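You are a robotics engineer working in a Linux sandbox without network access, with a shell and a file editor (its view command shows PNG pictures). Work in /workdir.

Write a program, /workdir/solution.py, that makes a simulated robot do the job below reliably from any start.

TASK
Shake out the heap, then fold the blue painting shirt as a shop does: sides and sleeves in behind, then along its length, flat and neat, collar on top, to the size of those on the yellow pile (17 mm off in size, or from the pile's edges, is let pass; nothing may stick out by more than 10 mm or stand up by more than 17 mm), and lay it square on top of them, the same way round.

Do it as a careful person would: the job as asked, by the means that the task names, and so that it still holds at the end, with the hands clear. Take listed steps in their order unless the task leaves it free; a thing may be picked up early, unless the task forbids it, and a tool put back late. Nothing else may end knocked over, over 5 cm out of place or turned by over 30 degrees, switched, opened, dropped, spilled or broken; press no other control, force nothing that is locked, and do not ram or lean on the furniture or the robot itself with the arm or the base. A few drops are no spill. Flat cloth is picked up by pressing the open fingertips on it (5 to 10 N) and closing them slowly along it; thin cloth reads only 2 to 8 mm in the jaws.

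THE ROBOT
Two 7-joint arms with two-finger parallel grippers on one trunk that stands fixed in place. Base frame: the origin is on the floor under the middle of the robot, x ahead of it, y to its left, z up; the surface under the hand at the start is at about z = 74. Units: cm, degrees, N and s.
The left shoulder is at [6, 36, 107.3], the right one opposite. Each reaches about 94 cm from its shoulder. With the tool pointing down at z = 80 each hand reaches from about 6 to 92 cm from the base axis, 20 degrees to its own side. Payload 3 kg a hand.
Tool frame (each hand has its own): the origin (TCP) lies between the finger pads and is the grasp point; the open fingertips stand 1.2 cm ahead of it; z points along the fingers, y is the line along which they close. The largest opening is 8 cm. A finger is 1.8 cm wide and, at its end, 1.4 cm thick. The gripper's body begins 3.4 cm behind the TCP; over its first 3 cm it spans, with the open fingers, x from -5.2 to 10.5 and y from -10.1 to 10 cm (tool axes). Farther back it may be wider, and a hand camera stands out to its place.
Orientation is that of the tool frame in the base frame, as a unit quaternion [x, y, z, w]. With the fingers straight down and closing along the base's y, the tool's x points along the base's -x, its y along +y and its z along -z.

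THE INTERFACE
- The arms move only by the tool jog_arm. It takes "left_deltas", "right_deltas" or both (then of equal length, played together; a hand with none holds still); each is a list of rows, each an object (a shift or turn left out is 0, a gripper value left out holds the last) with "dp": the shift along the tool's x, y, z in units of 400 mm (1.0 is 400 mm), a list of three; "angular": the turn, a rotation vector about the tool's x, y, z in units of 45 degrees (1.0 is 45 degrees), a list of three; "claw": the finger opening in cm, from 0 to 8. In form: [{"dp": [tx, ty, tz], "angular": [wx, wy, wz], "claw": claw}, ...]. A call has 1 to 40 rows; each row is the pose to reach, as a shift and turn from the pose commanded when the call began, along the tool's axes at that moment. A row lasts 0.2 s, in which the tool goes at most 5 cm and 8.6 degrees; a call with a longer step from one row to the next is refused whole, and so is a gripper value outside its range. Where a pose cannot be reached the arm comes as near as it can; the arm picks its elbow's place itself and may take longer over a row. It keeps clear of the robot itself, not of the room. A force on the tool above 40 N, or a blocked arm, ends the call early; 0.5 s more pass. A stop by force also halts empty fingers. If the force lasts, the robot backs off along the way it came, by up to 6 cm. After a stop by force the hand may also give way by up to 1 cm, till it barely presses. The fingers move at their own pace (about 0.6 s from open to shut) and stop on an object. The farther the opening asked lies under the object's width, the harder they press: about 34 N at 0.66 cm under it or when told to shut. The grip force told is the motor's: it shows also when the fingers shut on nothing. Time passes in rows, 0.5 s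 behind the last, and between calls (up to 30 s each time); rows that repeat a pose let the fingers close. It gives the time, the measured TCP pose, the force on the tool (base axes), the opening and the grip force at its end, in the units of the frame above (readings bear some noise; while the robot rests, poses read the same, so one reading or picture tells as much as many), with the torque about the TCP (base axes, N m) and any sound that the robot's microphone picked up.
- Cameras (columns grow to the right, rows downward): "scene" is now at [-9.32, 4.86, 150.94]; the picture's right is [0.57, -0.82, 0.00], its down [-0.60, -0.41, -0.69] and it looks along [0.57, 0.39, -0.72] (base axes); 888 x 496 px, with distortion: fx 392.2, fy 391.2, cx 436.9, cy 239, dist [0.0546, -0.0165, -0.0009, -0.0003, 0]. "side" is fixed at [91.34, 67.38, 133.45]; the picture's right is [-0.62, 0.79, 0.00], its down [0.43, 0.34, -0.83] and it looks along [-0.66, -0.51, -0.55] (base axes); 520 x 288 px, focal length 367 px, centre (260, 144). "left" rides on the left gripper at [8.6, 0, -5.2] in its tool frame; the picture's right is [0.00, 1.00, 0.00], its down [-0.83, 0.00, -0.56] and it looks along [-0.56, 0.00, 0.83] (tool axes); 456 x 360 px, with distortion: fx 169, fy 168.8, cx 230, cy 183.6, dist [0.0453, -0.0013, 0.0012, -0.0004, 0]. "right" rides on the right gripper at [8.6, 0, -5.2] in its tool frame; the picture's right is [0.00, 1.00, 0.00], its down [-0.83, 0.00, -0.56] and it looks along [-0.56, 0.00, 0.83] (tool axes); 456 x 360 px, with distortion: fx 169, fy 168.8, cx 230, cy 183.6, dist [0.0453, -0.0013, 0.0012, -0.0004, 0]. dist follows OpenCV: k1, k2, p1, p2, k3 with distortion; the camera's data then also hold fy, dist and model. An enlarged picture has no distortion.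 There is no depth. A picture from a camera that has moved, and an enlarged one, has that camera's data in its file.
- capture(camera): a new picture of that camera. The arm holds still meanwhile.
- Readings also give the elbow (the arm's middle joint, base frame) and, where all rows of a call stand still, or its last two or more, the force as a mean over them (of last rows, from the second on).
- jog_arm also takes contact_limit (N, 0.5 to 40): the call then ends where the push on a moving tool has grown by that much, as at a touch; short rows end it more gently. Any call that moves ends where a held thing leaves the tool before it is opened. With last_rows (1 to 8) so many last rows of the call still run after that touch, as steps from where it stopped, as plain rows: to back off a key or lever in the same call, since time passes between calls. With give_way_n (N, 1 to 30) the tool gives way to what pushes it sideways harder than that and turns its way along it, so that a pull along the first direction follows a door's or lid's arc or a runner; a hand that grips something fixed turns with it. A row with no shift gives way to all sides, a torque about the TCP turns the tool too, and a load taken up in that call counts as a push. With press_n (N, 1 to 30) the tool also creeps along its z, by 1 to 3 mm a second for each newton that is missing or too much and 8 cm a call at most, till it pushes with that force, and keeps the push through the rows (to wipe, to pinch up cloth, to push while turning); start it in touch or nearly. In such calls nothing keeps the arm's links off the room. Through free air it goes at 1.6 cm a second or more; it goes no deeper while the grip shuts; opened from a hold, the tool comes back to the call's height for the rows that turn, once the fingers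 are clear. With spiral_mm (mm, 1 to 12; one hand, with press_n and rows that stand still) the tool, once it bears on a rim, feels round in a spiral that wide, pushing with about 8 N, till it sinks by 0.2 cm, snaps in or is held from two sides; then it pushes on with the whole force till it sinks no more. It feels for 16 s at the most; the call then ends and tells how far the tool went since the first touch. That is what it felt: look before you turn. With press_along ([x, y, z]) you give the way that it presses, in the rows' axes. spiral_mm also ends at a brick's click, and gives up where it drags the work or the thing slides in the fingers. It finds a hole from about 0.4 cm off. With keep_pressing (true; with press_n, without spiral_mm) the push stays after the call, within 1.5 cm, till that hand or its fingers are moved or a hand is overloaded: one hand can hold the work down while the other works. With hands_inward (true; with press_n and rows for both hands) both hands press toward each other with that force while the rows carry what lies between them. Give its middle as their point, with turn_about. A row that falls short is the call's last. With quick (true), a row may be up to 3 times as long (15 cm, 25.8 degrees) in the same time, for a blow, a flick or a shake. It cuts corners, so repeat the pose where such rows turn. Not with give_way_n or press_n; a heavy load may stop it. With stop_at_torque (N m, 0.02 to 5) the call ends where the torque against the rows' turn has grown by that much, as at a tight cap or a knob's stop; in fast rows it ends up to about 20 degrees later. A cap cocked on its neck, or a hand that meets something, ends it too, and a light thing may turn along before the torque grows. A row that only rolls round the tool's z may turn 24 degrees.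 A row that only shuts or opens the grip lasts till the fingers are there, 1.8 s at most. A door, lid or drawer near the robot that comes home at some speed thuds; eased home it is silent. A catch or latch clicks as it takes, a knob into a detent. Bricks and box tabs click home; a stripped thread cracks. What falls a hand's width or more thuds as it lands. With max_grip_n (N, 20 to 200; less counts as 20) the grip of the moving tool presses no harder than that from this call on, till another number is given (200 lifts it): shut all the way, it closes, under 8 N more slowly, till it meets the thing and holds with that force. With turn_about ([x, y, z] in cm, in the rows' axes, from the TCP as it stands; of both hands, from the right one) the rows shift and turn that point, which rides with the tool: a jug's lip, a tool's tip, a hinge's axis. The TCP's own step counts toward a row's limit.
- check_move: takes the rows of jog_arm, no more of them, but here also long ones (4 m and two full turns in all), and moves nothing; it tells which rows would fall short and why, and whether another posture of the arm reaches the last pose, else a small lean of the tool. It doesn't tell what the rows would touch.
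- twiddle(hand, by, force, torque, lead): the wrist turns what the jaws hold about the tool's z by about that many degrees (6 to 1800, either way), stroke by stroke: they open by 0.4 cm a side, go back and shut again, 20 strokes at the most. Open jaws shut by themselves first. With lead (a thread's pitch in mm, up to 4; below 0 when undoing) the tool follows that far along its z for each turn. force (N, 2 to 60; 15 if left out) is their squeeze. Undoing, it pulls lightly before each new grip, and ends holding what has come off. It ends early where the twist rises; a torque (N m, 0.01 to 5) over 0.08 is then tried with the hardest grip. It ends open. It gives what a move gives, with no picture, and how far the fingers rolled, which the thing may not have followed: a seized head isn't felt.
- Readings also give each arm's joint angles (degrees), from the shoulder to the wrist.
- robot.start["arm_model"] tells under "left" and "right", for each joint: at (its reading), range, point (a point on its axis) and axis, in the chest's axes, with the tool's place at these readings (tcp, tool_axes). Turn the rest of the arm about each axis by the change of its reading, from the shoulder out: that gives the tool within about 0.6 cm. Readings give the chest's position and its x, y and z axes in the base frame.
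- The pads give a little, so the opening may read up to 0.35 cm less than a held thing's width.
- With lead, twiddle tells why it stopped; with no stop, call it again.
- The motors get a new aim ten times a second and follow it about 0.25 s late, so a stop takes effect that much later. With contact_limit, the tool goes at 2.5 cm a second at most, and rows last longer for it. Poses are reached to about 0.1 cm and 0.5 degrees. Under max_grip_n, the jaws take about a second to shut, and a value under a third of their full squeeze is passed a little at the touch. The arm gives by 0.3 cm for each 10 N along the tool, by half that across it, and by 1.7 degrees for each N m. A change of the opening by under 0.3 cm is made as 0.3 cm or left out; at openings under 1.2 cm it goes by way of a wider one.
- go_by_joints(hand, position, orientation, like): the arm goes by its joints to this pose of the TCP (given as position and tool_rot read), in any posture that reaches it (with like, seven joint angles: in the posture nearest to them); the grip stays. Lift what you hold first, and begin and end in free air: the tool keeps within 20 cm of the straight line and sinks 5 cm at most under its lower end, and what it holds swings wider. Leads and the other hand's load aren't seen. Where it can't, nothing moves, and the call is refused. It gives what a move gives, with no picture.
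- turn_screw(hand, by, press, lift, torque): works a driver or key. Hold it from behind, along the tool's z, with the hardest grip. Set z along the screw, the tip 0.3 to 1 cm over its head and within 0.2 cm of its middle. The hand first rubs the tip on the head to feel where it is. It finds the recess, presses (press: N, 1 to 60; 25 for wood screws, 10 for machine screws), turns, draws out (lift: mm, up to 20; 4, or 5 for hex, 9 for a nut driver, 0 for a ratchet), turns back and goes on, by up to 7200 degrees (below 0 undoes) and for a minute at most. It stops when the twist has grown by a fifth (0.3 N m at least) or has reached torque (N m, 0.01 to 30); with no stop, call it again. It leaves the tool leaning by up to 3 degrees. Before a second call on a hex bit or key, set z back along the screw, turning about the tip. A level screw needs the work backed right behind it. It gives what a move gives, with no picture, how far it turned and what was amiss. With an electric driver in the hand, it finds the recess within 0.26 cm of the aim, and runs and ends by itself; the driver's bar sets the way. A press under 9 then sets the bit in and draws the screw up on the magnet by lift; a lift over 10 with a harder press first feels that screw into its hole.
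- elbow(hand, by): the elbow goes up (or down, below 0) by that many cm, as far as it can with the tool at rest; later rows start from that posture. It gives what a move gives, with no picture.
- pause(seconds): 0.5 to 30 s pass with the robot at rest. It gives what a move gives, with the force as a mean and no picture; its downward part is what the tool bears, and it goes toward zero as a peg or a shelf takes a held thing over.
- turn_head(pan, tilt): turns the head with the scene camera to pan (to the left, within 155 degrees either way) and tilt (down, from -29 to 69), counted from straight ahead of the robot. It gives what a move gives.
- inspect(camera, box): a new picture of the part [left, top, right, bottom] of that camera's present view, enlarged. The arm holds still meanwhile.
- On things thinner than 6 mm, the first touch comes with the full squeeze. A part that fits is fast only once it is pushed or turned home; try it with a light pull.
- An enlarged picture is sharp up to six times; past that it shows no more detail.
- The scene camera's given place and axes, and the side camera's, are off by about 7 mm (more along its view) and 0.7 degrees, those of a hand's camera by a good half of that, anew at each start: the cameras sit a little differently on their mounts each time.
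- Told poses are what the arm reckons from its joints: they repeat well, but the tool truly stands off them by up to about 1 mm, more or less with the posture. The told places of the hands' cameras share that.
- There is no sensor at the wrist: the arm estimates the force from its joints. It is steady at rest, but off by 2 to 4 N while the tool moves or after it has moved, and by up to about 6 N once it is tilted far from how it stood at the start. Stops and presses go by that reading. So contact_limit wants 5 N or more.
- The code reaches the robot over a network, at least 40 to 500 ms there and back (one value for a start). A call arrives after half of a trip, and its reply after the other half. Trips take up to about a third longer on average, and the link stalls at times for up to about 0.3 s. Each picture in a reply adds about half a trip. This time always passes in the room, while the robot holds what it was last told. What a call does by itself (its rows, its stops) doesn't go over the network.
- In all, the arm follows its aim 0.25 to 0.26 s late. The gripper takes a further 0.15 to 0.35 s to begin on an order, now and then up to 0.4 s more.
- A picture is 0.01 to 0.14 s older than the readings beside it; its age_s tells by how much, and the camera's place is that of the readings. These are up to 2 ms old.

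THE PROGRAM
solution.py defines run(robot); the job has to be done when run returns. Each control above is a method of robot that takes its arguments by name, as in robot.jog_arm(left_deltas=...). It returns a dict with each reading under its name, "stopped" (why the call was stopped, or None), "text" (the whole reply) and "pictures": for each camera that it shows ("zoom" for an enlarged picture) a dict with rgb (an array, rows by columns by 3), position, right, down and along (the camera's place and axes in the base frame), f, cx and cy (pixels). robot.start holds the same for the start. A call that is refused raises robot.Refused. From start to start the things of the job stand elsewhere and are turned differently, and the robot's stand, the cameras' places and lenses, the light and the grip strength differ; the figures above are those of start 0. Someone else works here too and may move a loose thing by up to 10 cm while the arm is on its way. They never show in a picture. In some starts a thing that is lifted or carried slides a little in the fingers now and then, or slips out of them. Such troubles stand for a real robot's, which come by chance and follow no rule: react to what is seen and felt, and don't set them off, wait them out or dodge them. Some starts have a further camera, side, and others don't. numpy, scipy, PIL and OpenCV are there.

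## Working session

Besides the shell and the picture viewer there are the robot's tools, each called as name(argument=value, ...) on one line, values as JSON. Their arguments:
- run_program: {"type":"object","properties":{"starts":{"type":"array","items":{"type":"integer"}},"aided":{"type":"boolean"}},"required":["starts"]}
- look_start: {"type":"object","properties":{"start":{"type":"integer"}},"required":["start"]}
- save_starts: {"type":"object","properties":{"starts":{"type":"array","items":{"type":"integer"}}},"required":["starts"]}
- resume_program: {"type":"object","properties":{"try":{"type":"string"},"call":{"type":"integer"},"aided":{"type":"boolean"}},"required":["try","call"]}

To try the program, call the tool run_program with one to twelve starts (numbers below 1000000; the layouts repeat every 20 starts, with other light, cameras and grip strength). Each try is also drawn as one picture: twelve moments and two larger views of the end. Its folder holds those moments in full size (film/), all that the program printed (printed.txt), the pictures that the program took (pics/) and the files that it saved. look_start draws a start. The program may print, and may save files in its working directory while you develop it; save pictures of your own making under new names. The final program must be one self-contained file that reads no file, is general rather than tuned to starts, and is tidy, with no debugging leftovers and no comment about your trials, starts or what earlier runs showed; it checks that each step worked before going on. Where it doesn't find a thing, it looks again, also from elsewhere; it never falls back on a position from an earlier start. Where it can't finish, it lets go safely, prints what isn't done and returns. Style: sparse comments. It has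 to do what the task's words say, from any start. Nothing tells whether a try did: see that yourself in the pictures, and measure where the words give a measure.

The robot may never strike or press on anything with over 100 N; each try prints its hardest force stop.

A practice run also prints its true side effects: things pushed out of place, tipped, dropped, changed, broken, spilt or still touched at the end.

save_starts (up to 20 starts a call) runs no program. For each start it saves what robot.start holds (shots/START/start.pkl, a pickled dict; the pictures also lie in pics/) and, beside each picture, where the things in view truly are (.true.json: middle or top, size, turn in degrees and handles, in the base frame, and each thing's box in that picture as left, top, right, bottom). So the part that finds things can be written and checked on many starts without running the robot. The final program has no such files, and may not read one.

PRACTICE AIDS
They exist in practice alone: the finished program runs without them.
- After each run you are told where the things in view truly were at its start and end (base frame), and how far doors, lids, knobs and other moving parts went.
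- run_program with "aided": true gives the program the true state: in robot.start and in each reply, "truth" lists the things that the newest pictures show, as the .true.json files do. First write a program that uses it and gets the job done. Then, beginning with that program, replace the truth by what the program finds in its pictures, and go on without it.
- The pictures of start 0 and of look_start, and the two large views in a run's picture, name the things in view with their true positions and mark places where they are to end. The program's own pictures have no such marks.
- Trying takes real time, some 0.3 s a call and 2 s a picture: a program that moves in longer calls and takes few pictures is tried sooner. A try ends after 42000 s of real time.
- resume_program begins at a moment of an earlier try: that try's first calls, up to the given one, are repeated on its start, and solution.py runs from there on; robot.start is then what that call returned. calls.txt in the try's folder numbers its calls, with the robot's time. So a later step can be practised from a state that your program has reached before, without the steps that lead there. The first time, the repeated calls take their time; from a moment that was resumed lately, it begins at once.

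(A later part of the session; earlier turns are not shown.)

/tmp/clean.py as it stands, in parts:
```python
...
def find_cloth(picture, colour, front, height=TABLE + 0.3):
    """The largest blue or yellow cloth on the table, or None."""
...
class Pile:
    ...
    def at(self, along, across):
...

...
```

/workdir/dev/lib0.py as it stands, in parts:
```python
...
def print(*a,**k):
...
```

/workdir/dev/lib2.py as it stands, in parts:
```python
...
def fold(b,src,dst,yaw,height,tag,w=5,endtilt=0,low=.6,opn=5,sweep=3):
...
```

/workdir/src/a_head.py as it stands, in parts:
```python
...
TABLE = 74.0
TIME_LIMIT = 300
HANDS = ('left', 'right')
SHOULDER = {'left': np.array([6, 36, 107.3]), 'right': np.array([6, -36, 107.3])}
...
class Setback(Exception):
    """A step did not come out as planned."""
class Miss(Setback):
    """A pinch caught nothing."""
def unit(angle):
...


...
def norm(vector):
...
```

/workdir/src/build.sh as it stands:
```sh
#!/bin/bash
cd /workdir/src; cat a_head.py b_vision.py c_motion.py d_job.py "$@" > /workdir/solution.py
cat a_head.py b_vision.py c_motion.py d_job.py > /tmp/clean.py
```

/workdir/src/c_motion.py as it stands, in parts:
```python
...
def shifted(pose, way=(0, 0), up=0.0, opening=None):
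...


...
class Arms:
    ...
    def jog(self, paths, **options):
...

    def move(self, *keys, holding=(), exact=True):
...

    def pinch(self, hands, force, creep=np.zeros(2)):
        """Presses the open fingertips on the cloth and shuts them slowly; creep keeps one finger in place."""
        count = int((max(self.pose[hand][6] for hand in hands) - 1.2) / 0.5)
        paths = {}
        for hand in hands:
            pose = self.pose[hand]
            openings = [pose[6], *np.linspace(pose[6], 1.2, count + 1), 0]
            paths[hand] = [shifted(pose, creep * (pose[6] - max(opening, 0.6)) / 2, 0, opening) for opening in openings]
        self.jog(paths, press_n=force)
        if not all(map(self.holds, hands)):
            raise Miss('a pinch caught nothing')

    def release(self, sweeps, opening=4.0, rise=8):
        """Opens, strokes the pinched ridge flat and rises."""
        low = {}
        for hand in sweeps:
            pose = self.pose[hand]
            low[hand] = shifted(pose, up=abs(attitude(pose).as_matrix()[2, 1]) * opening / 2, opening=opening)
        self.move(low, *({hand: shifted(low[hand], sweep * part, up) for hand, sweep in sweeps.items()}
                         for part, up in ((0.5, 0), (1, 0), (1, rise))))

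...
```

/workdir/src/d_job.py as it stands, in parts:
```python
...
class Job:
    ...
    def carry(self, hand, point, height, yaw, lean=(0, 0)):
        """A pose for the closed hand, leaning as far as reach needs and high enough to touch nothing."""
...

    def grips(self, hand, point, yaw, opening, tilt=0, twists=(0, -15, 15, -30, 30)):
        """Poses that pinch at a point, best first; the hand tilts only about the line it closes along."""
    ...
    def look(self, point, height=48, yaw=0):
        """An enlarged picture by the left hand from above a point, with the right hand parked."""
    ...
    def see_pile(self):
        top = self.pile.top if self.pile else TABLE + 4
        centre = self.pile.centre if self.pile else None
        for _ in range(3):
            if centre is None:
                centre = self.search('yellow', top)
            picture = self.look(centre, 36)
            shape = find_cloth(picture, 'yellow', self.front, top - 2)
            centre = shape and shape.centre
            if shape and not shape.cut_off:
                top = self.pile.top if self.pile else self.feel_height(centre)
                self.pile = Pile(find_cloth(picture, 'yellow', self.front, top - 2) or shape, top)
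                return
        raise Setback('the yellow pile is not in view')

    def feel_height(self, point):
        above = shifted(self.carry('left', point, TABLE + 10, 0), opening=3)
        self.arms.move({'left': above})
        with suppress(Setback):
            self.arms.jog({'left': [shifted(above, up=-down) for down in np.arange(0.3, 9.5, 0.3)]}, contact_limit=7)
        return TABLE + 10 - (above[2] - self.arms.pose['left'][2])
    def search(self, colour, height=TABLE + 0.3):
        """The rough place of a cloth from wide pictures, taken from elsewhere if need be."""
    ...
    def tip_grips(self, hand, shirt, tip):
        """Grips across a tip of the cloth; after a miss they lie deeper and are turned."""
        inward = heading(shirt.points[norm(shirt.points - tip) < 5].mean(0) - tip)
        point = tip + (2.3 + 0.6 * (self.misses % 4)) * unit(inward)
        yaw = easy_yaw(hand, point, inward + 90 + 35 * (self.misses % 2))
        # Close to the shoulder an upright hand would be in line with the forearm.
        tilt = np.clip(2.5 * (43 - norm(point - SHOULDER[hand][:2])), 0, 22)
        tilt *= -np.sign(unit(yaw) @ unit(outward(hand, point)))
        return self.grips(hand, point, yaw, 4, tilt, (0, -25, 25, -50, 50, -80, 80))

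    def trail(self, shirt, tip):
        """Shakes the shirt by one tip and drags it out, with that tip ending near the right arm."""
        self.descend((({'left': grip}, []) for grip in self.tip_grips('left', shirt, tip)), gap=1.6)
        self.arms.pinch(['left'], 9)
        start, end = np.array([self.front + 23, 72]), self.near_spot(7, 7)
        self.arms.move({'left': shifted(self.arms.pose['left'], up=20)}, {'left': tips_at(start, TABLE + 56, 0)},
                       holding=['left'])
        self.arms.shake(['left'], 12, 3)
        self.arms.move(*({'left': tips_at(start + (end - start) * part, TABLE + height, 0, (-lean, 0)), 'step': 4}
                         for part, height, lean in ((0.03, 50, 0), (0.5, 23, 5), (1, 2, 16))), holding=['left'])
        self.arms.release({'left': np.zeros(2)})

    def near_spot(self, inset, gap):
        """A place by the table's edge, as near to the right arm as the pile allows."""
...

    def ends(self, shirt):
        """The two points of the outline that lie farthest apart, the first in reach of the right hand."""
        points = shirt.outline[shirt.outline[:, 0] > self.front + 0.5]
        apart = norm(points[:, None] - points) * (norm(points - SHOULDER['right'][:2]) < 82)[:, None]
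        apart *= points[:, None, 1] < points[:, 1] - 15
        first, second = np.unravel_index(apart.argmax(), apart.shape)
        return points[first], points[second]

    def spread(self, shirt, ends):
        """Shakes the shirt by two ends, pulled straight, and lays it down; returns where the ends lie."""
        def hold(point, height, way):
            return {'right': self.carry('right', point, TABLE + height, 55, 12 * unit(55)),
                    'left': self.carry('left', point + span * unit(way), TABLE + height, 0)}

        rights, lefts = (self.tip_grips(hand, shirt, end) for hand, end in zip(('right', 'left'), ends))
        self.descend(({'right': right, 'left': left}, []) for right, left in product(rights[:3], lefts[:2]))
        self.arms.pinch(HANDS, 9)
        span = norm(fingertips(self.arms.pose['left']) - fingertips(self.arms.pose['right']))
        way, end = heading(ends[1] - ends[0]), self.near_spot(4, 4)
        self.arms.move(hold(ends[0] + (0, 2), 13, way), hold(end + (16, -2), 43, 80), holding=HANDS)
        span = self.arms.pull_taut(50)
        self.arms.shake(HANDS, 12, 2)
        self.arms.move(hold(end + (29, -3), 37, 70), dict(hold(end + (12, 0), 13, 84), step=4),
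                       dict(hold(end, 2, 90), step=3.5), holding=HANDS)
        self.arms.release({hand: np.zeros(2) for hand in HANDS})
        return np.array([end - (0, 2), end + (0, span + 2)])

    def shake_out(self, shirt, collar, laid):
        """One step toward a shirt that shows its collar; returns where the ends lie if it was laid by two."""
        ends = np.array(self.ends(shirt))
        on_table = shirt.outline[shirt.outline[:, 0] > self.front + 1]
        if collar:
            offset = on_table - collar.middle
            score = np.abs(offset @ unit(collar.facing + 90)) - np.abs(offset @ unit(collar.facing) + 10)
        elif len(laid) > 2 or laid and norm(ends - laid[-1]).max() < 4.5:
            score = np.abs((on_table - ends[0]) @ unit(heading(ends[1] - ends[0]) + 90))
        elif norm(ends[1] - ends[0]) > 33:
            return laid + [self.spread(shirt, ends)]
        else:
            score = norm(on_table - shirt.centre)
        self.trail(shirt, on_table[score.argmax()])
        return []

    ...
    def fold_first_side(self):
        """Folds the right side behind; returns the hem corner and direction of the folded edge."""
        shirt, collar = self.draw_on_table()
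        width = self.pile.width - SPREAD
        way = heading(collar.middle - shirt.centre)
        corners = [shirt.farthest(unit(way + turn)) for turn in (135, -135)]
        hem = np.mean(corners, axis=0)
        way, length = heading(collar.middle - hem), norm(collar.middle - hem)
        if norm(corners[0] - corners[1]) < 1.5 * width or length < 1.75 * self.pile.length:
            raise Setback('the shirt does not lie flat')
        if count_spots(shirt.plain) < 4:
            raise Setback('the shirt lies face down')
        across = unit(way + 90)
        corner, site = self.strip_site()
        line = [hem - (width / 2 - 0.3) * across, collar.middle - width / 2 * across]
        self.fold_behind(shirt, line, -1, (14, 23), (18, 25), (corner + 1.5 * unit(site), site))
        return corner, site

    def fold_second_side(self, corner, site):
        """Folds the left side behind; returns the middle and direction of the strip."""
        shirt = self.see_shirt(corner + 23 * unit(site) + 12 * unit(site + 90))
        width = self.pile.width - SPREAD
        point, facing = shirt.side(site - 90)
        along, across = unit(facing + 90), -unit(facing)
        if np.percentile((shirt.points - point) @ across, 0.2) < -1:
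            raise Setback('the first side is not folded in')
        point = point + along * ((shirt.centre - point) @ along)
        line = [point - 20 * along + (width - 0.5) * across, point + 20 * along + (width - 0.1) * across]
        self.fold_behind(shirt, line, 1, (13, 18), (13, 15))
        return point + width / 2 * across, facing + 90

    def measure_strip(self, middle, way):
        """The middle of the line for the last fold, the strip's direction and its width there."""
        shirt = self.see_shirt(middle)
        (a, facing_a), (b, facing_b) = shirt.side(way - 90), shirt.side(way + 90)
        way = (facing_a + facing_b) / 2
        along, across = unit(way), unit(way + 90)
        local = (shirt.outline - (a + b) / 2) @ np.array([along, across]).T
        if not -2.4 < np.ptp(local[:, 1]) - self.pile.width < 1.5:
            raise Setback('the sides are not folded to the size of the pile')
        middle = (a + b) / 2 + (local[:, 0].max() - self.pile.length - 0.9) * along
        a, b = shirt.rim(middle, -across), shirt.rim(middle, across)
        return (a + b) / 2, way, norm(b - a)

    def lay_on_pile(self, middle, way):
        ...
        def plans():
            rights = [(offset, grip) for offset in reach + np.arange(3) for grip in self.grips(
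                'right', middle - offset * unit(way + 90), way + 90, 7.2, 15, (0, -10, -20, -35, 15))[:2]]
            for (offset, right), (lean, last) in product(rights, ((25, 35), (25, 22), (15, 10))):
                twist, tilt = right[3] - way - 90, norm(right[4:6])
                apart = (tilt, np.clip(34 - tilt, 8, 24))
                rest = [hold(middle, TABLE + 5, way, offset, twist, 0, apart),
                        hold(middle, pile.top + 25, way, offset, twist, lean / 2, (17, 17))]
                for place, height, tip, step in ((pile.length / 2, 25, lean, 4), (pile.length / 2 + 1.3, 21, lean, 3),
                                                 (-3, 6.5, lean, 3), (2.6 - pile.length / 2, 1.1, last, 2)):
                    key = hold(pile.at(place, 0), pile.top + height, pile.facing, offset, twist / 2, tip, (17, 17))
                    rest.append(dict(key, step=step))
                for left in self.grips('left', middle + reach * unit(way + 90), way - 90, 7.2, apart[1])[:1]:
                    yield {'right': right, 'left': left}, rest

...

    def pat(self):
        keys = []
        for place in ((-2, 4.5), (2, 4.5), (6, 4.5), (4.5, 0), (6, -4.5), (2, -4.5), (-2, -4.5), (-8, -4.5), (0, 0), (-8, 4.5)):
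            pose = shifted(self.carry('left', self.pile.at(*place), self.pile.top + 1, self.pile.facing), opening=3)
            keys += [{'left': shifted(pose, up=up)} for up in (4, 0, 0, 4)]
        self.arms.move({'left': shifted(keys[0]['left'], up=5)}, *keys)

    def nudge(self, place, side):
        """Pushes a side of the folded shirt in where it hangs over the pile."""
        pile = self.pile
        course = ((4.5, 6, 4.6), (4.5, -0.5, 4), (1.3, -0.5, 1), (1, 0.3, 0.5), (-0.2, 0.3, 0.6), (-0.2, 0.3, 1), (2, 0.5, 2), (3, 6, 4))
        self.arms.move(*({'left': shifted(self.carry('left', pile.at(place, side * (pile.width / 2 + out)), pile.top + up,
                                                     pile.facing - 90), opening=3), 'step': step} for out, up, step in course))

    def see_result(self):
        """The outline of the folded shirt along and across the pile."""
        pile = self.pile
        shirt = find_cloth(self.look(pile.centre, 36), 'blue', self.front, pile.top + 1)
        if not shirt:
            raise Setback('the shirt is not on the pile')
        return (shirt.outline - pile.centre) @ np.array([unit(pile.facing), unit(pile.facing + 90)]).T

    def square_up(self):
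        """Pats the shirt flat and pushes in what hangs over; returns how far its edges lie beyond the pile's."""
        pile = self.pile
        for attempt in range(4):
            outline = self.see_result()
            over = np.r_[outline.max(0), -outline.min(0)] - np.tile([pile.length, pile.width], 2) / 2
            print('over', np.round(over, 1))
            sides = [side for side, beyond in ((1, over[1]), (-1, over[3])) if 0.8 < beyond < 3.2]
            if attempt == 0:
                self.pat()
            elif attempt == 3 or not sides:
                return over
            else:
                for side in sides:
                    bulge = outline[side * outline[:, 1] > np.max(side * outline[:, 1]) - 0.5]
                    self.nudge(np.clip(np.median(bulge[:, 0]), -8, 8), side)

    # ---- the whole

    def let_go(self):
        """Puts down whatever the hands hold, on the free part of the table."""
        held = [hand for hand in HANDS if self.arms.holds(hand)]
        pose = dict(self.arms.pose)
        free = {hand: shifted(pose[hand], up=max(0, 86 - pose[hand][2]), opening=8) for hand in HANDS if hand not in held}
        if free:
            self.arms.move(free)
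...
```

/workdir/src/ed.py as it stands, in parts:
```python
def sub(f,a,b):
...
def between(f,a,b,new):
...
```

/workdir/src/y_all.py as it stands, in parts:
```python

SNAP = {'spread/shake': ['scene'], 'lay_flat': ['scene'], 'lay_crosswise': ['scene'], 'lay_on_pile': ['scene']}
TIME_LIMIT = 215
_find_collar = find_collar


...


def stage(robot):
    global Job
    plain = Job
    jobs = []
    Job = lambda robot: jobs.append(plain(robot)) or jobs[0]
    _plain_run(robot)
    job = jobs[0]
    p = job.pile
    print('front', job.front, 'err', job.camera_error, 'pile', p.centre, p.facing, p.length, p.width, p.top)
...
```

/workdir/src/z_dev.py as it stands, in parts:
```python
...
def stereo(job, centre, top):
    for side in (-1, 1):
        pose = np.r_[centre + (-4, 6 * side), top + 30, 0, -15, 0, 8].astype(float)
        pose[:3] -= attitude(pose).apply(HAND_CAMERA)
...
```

View /workdir/dev/v.jpg

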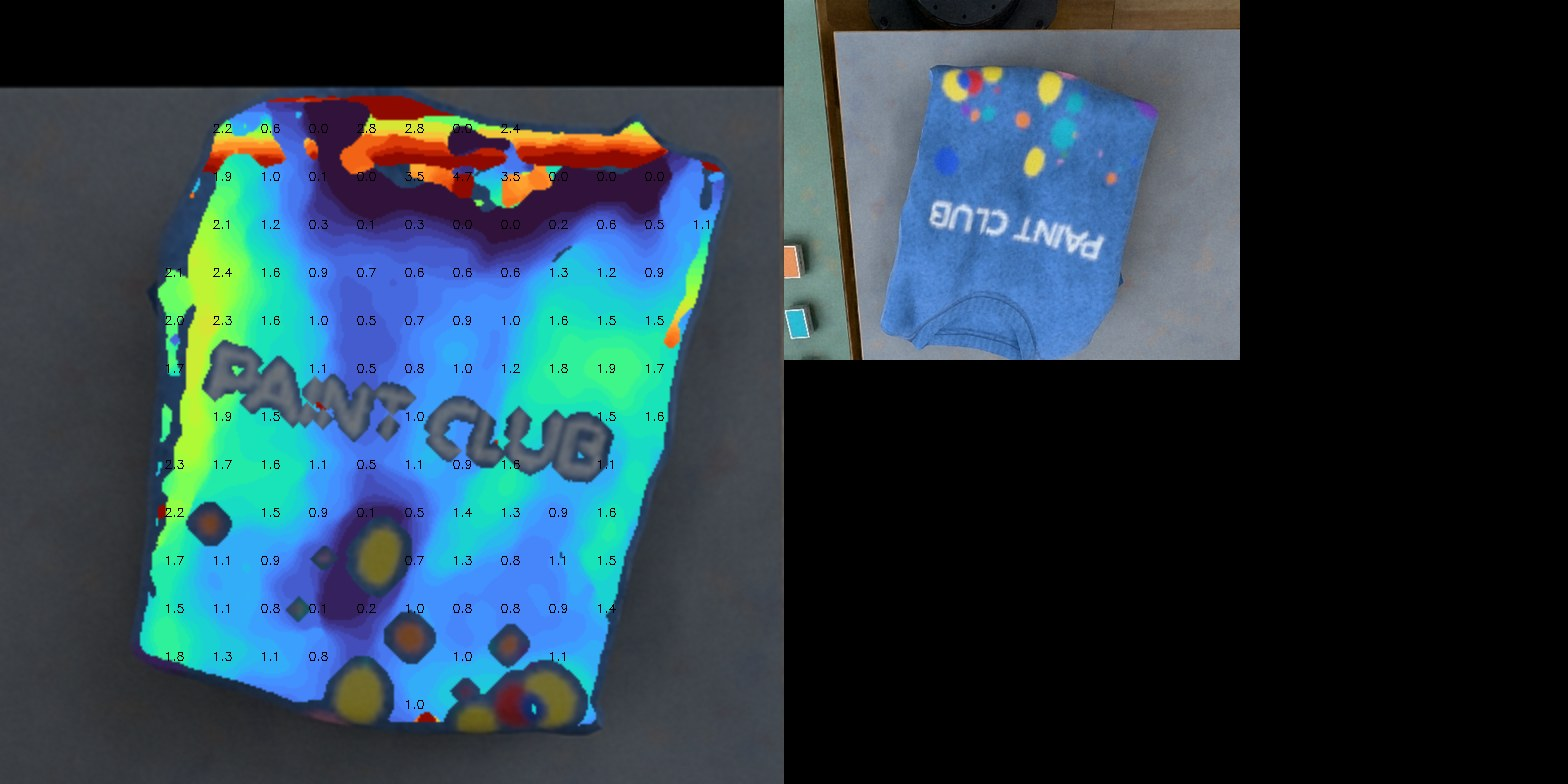

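```bash
cd /workdir/src; sed -n 232,252p d_job.py; grep -n "lay_crosswise" -A3 ../runs/024_start0/printed.txt | cut -c1-250 | head -40; python3 seq.py 'inspect.*(see_shirt|see_result)' 024_start0 024_start1 024_start13 024_start6
```

```text
        chest = project(picture, np.array([left, right, right - (0, 0, 36), left - (0, 0, 36)]))
        inside = cv2.fillConvexPoly(np.zeros(picture['rgb'].shape[:2], np.uint8), chest.astype(np.int32), 1) > 0
        colours = balanced(np.log(picture['rgb'].astype(np.float32) + 8), ~inside)
        return count_spots(ndi.binary_dilation(inside, iterations=8) & (colours[..., 2] - colours[..., 0] > 0.45)) >= 4

    def lay_crosswise(self, span):
        """Lays the shirt down with both shoulders in reach of either hand; returns their places."""
        for y in np.arange(22, 34, 0.5):
            x = min(self.front + 4.5, SHOULDER['right'][0] + np.sqrt(82.5 ** 2 - (y + 36) ** 2) - span)
            end = np.array([max(x, self.front + 2), y])
            if min(self.pile.distance(end + (along, 0)) for along in range(0, 26, 3)) > 6:
                break
        for way, lean in product((0, 10), (30, 45)):
            keys = [self.shoulder_hold(span, end + (0, back), height, way + turn, 8, lean * tilt * unit(80))
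                    for back, height, turn, tilt in ((20, 38, 15, 1), (15, 19, 0, 1), (0, 2, 0, 0.3))]
            if self.arms.reaches(keys):
                self.arms.move(*keys, holding=HANDS)
                self.arms.release({hand: np.zeros(2) for hand in HANDS})
                return end, end + span * unit(way)
        raise Setback('the shirt cannot be turned round')

83:#73 t=224.0 r=4079 lay_crosswise | l [59.8,28.1,77.3] w0.32 F[0,-1,0] q[-25,26,38] | r [36.3,27.8,77.7] w0.27 F[0,2,-1] q[-18,19,24] 
84-  #74 snap scene
85:#75 t=226.2 r=4132 lay_crosswise/release | l [59.8,28.1,85.4] w4.01 F[1,-2,-1] q[-31,20,46] | r [36.3,27.8,86.0] w3.97 F[1,1,0] q[-22,16,31] 
86-Not done: the shirt could not be laid out in time.
87-#76 t=227.7 r=4145 let_go | l [59.8,28.1,86.0] w8.00 F[1,-2,-1] q[-31,19,46] | r [36.3,27.8,86.0] w7.98 F[1,1,0] q[-22,16,31] 
88-#77 t=229.2 r=4149  | l [59.8,28.2,96.0] w8.00 F[0,0,0] q[-34,10,58] | r [42.1,13.8,88.1] w7.98 F[0,2,-1] q[-22,16,23] 
```

View /workdir/dev/v.jpg

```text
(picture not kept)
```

```bash
cd /workdir/src; python3 - <<'E'
from ed import *
f='d_job.py'
sub(f,"point = tip + (2.3 + 0.6 * (self.misses % 4)) * unit(inward)","point = tip + (1.5 + 0.7 * (self.misses % 4)) * unit(inward)")
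sub(f,"return self.grips(hand, point, yaw, 4, tilt, (0, -25, 25, -50, 50, -80, 80))","return self.grips(hand, point, yaw, 3.5, tilt, (0, -25, 25, -50, 50, -80, 80))")
sub(f,"""        self.arms.pinch(['left'], 9)
        start, end =""","""        self.arms.pinch(['left'], 9, slowly=self.misses > 0)
        start, end =""")
sub(f,"""        self.arms.pinch(HANDS, 9)
        span = norm(""","""        self.arms.pinch(HANDS, 9, slowly=self.misses > 0)
        span = norm(""")
sub(f,"""    def ends(self, shirt):
        \"\"\"The two points of the outline that lie farthest apart, the first in reach of the right hand.\"\"\"
        points = shirt.outline[shirt.outline[:, 0] > self.front + 0.5]
        apart = norm(points[:, None] - points) * (norm(points - SHOULDER['right'][:2]) < 82)[:, None]
        apart *= points[:, None, 1] < points[:, 1] - 15
""","""    def ends(self, shirt, laid):
        \"\"\"The two points of the outline that lie farthest apart; the right hand keeps to the end it had.\"\"\"
        points = shirt.outline[shirt.outline[:, 0] > self.front + 0.5]
        usable = norm(points - SHOULDER['right'][:2]) < 82
        if laid:
            usable &= norm(points - laid[-1][0]) < 12
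        apart = norm(points[:, None] - points) * usable[:, None] * (points[:, None, 1] < points[:, 1] - 15)
""")
sub(f,"ends = np.array(self.ends(shirt))","ends = np.array(self.ends(shirt, laid))")
sub(f,"self.near_spot(4, 4)","self.near_spot(5.5, 4)")
sub(f,"""        for _ in range(3):
            shirt = find_cloth(self.look(point), 'blue', self.front)
            if shirt and not shirt.cut_off:
                break
            point = self.search('blue')
        if not shirt:
            raise Setback('the blue shirt is not in view')
        return shirt
""","""        for _ in range(3):
            picture = self.look(point)
            shirt = find_cloth(picture, 'blue', self.front)
            if shirt and not shirt.cut_off:
                break
            point = self.search('blue')
        if not shirt:
            raise Setback('the blue shirt is not in view')
        if self.pile_moved(picture):
            with suppress(Setback):
                self.see_pile()
        return shirt

    def pile_moved(self, picture):
        yellow = find_cloth(picture, 'yellow', self.front, self.pile.top - 2)
        return yellow and max(map(self.pile.distance, yellow.outline)) > 4
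""")
sub(f,"collar.middle - width / 2 * across]","collar.middle - (width / 2 - 0.25) * across]")
sub(f,"point + 20 * along + (width - 0.1) * across]","point + 20 * along + (width - 0.5) * across]")
sub(f,"(2.6 - pile.length / 2, 1.1, last, 2)","(3 - pile.length / 2, 1.1, last, 2)")
sub(f,"self.pile.length - 0.9) * along","self.pile.length - 0.6) * along")
between(f,"    def pat(self):","    # ---- the whole",'''    def pat(self):
        """Presses the ridges of the folded shirt down, from the collar's end to the fold."""
        keys = []
        for place in ((6, 5.3), (2, 5.3), (-2, 5.3), (-8, 5.3), (-8, -5.3), (-2, -5.3), (2, -5.3), (6, -5.3)):
            pose = self.carry('left', self.pile.at(*place), self.pile.top + 0.9, self.pile.facing)
            keys += [{'left': shifted(pose, up=up, opening=3)} for up in (4, 0, 0, 4)]
        self.arms.move({'left': shifted(keys[0]['left'], up=5)}, *keys)

    def nudge(self, place, side):
        """Pushes a side of the folded shirt in where it hangs over the pile."""
        pile, keys = self.pile, []
        for out, up, step in ((4.5, 6, 4.6), (4.5, -0.5, 4), (1.3, -0.5, 1), (1, 0.3, 0.5),
                              (0, 0.3, 0.6), (0, 0.3, 1), (2, 0.5, 2), (3, 6, 4)):
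            pose = self.carry('left', pile.at(place, side * (pile.width / 2 + out)), pile.top + up, pile.facing - 90)
            keys.append({'left': shifted(pose, opening=3), 'step': step})
        self.arms.move(*keys)

    def see_result(self):
        """The outline of the folded shirt along and across the pile, and how far it lies beyond each edge."""
        pile = self.pile
        picture = self.look(pile.centre, 36)
        shirt = find_cloth(picture, 'blue', self.front, pile.top + 1.5)
        if not shirt or self.pile_moved(picture):
            raise Setback('the shirt is not on the pile')
        outline = (shirt.outline - pile.centre) @ np.array([unit(pile.facing), unit(pile.facing + 90)]).T
        return outline, np.r_[outline.max(0), -outline.min(0)] - np.tile([pile.length, pile.width], 2) / 2

    def square_up(self):
        """Pushes in what hangs over, pats the shirt flat and checks its edges against the pile's."""
        for attempt in range(3):
            outline, beyond = self.see_result()
            sides = [side for side, over in ((1, beyond[1]), (-1, beyond[3])) if 0.8 < over < 3.2]
            if attempt == 2 or attempt and not sides:
                break
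            for side in sides:
                bulge = outline[side * outline[:, 1] > np.max(side * outline[:, 1]) - 0.5]
                self.nudge(np.clip(np.median(bulge[:, 0]), -8, 8), side)
            self.pat()
        if np.abs(beyond).max() > 1.7 or np.abs(beyond[:2] + beyond[2:] - 0.4).max() > 2:
            raise Setback('the folded shirt does not match the pile')

''')
f='c_motion.py'
between(f,"    def pinch(","    def release(",'''    def pinch(self, hands, force, creep=np.zeros(2), slowly=True):
        """Presses the open fingertips on the cloth and shuts them; creep keeps one finger in place."""
        count = int((max(self.pose[hand][6] for hand in hands) - 1.2) / 0.5)
        paths = {}
        for hand in hands:
            pose = self.pose[hand]
            openings = [pose[6], *np.linspace(pose[6], 1.2, count + 1), 0]
            # Rows in which the hand stands still wait for the fingers.
            drift = creep if slowly else 0.3 * unit(pose[3] + 90)
            paths[hand] = [shifted(pose, drift * (pose[6] - max(opening, 0.6)) / 2, 0, opening) for opening in openings]
        self.jog(paths, press_n=force)
        if not all(map(self.holds, hands)):
            raise Miss('a pinch caught nothing')

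''')
sub('a_head.py','TIME_LIMIT = 300','TIME_LIMIT = 1100')
sub('y_all.py','TIME_LIMIT = 215','TIME_LIMIT = 340')
sub('y_all.py',"""def stage(robot):""","""_see_result = Job.see_result


def see_result(self):
    outline, beyond = _see_result(self)
    print('   beyond', np.round(beyond, 1))
    return outline, beyond


Job.see_result = see_result


def stage(robot):""")
sub('z_dev.py',"centre + (-4, 6 * side)","centre + (1, 6 * side)")
E
./build.sh z_dev.py y_all.py; (python3 mock3.py w 1 2 3 > /tmp/a.txt 2>&1 &  python3 mock3.py w 4 5 6 > /tmp/b.txt 2>&1; wait); cut -c1-420 /tmp/a.txt /tmp/b.txt
```

```text
Still running in the background as job /tmp/bash_jobs.1000/a646cd89bbe1 (pid 7333).
```

```bash
cut -c1-600 /tmp/a.txt /tmp/b.txt
```

```text
== seed 1 time 1118 |0 l[-22,-13] trail |1 l[24,-13] r[-23,-12] spread |2 l[23,-12] r[-23,-12] spread |3 l[15,-42] r[-23,-12] spread |4 lNone |5 l[22,-12] trail |6 l[-24,-11] r[21,-12] spread |7 l[-15,-42] r[21,-11] spread |8 l[-10,-5] r[11,-4] lay_flat |9 l[0,-2] tug |10 |11 l[-23,-12] trail |12 l[-22,-13] trail |13 l[22,-13] r[-23,-12] spread |14 l[16,-44] r[-23,-13] spread |15 l[11,-4] r[-11,-4] lay_crosswise |16 l[-11,-4] r[12,-5] lay_flat |17 |18 l[-23,-12] r[15,-35] spread |19 l[0,-24] trail |20 l[-23,-12] r[-15,-44] spread |21 l[-21,-12] trail |22 l[15,-44] r[-23,-12] spread |23 lNone r
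    a pinch caught nothing. / the shirt does not lie flat. / the shirt does not lie flat. / a pinch caught nothing. / the shirt does not lie flat. / the folded shirt does not match the pile. / a pinch caught nothing. / a pinch caught nothing. / a pinch caught nothing. / a pinch caught nothing. / a pinch caught nothing. / a pinch caught nothing. / a pinch caught nothing. / a pinch caught nothing. / a pinch caught nothing. / a pinch caught nothing. / Not done: the shirt could not be laid out in time. / 
    GAP lay_out/take_shoulders/descend -2.1
    GAP insist/fold_second_side/fold_behind -1.0
    GAP insist/fold_second_side/fold_behind/release -0.6
== seed 2 time 1108 |0 l[10,-16] trail |1 l[-16,-44] r[20,-17] spread |2 l[-11,-4] r[11,-4] lay_flat |3 l[0,-3] tug |4 l[7,-3] r[7,-42] fold_behind |5 l[-10,-5] r[-9,-42] fold_behind |6 l[-7,-23] r[6,-23] lay_on_pile |7 |8 |9 |10 |11 |12 l[-15,-35] rNone |13 |14 |15 l[-12,-27] trail |16 l[21,-10] r[-13,-26] spread |17 l[23,-12] r[-15,-40] spread |18 l[-22,-11] trail |19 l[16,-44] r[-23,-12] spread |20 l[11,-4] r[-11,-4] lay_crosswise |21 l[-11,-4] r[11,-4] lay_flat |22 l[0,-1] tug |23 l[7,-3] r[7,-42] fold_behind |24 l[-10,-5] r[-9,-42] fold_behind |25 l[-8,-23] r[5,-23] lay_on_pile |26 |27 |2
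    the folded shirt does not match the pile. / a pinch caught nothing. / the folded shirt does not match the pile. / a pinch caught nothing. / a pinch caught nothing. / the folded shirt does not match the pile. / the shirt does not lie flat. / Not done: the shirt does not lie flat. / 
    GAP insist/fold_second_side/fold_behind/release -0.0
    GAP insist/lay_on_pile -0.1
    GAP insist/fold_second_side/fold_behind -0.3
    GAP insist/fold_second_side/fold_behind/release -0.3
    GAP insist/lay_on_pile -0.1
    GAP insist/fold_second_side/fold_behind -0.0
    GAP insist/fold_second_side/fold_behind/release -0.2
== seed 4 time 1113 |0 l[-4,-43] trail |1 l[-7,-19] r[-3,-43] lay_crosswise |2 l[17,-11] r[-3,-44] spread |3 l[-23,-12] trail |4 l[-1,-30] r[-11,-4] lay_crosswise |5 l[15,-38] r[-9,-4] spread |6 l[15,-37] r[-9,-5] spread |7 l[14,-38] r[-13,-5] spread |8 l[-15,-44] trail |9 l[2,-1] r[-14,-43] spread |10 l[22,-11] r[-14,-42] spread |11 l[-22,-12] trail |12 l[15,-42] r[-23,-12] spread |13 l[21,-10] trail |14 l[-16,-44] r[22,-12] spread |15 l[-11,-4] r[11,-4] lay_flat |16 l[0,-2] tug |17 l[8,-4] r[7,-42] fold_behind |18 l[-8,-5] r[-9,-42] fold_behind |19 l[-6,-23] r[5,-24] lay_on_pile |20 |21 |22 
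    the folded shirt does not match the pile. / the folded shirt does not match the pile. / a pinch caught nothing. / Not done: the shirt does not lie flat. / 
    GAP insist/fold_second_side/fold_behind -0.7
    GAP insist/fold_second_side/fold_behind/release -0.5
    check lay_on_pile {'left': (2.7, 7.4, 10, [69.0, 31.0, -20.0, 157.0, 14.0, -33.0, -46.0]), 'right': (1.4, 3.6, 10, [67.0, 32.0, -15.0, 149.0, 15.0, -33.0, -52.0])} gap 3.8
    SHORT square_up/see_result/look {'left': (6.2, 32.1, 12, [-6.0, 34.0, 53.0, 95.0, 156.0, -33.0, -154.0])}
    untwist right
    untwist left
    GAP insist/fold_second_side/fold_behind -0.6
    GAP insist/fold_second_side/fold_behind/release -0.5
    check lay_on_pile {'left': (2.8, 7.8, 10, [68.0, 30.0, -20.0, 157.0, 14.0, -33.0, -47.0]), 'right': (1.5, 4.0, 10, [66.0, 32.0, -15.0, 150.0, 15.0, -33.0, -52.0])} gap 4.4
    untwist right
== seed 5 time 1175 |0 l[20,-9] trail |1 l[-15,-44] r[22,-10] spread |2 l[-23,-12] trail |3 l[3,-17] rNone |4 lNone r[-11,-4] |5 l[-2,-24] r[-11,-4] lay_crosswise |6 l[-11,-4] r[-7,-30] lay_flat |7 l[0,-2] tug |8 |9 l[6,-19] trail |10 l[-13,-8] r[6,-18] lay_flat |11 |12 l[-23,-12] r[13,-42] spread |13 l[22,-11] trail |14 l[-24,-13] r[23,-13] spread |15 l[-16,-44] r[23,-12] spread |16 l[-9,-5] r[11,-4] lay_flat |17 l[0,-4] tug |18 l[8,-4] rNone |19 l[7,-3] rNone |20 l[7,-3] r[7,-42] fold_behind |21 l[6,-12] r[-9,-42] fold_behind |22 l[-7,-24] r[8,-24] lay_on_pile |23 |24 |25 |26 |27 l[11,-43] t
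    a pinch caught nothing. / a pinch caught nothing. / the shirt does not lie flat. / the shirt does not lie flat. / a pinch caught nothing. / a pinch caught nothing. / the folded shirt does not match the pile. / a pinch caught nothing. / the folded shirt does not match the pile. / Not done: the folded shirt does not match the pile. / 
    GAP insist/recover/let_go -7.5
    GAP insist/recover/let_go/release -7.5
    GAP insist/recover/let_go -7.7
    GAP insist/recover/let_go/release -7.7
    check lay_on_pile {'left': (1.1, 2.7, 11, [23.0, 33.0, 6.0, 144.0, 10.0, -33.0, -70.0])} gap 4.2
    GAP insist/recover/let_go -5.6
    GAP insist/recover/let_go/release -5.6
    GAP insist/fold_second_side/fold_behind -0.1
    GAP insist/fold_second_side/fold_behind/release -0.2
    check lay_on_pile {'left': (0.9, 2.4, 10, [25.0, 33.0, 4.0, 143.0, 10.0, -33.0, -69.0])} gap 3.7
    PULL lay_out/shake_out/trail/pinch 5.7
    GAP insist/fold_second_side/fold_behind -0.3
```

```bash
kill -- -$(cat /tmp/bash_jobs.1000/a646cd89bbe1/pid); cd /workdir/src; nohup python3 mock3.py vlp 1 > /tmp/a.txt 2>&1 & cd /workdir/src; nohup python3 mock3.py vlp 5 > /tmp/b.txt 2>&1 & sleep 1; tail -5 /workdir/solution.py
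```

```text
    job = jobs[0]
    p = job.pile
    print('front', job.front, 'err', job.camera_error, 'pile', p.centre, p.facing, p.length, p.width, p.top)
    if p.distance(job.arms.pose['left']) < 12:
        stereo(job, p.centre, p.top + 2)
```

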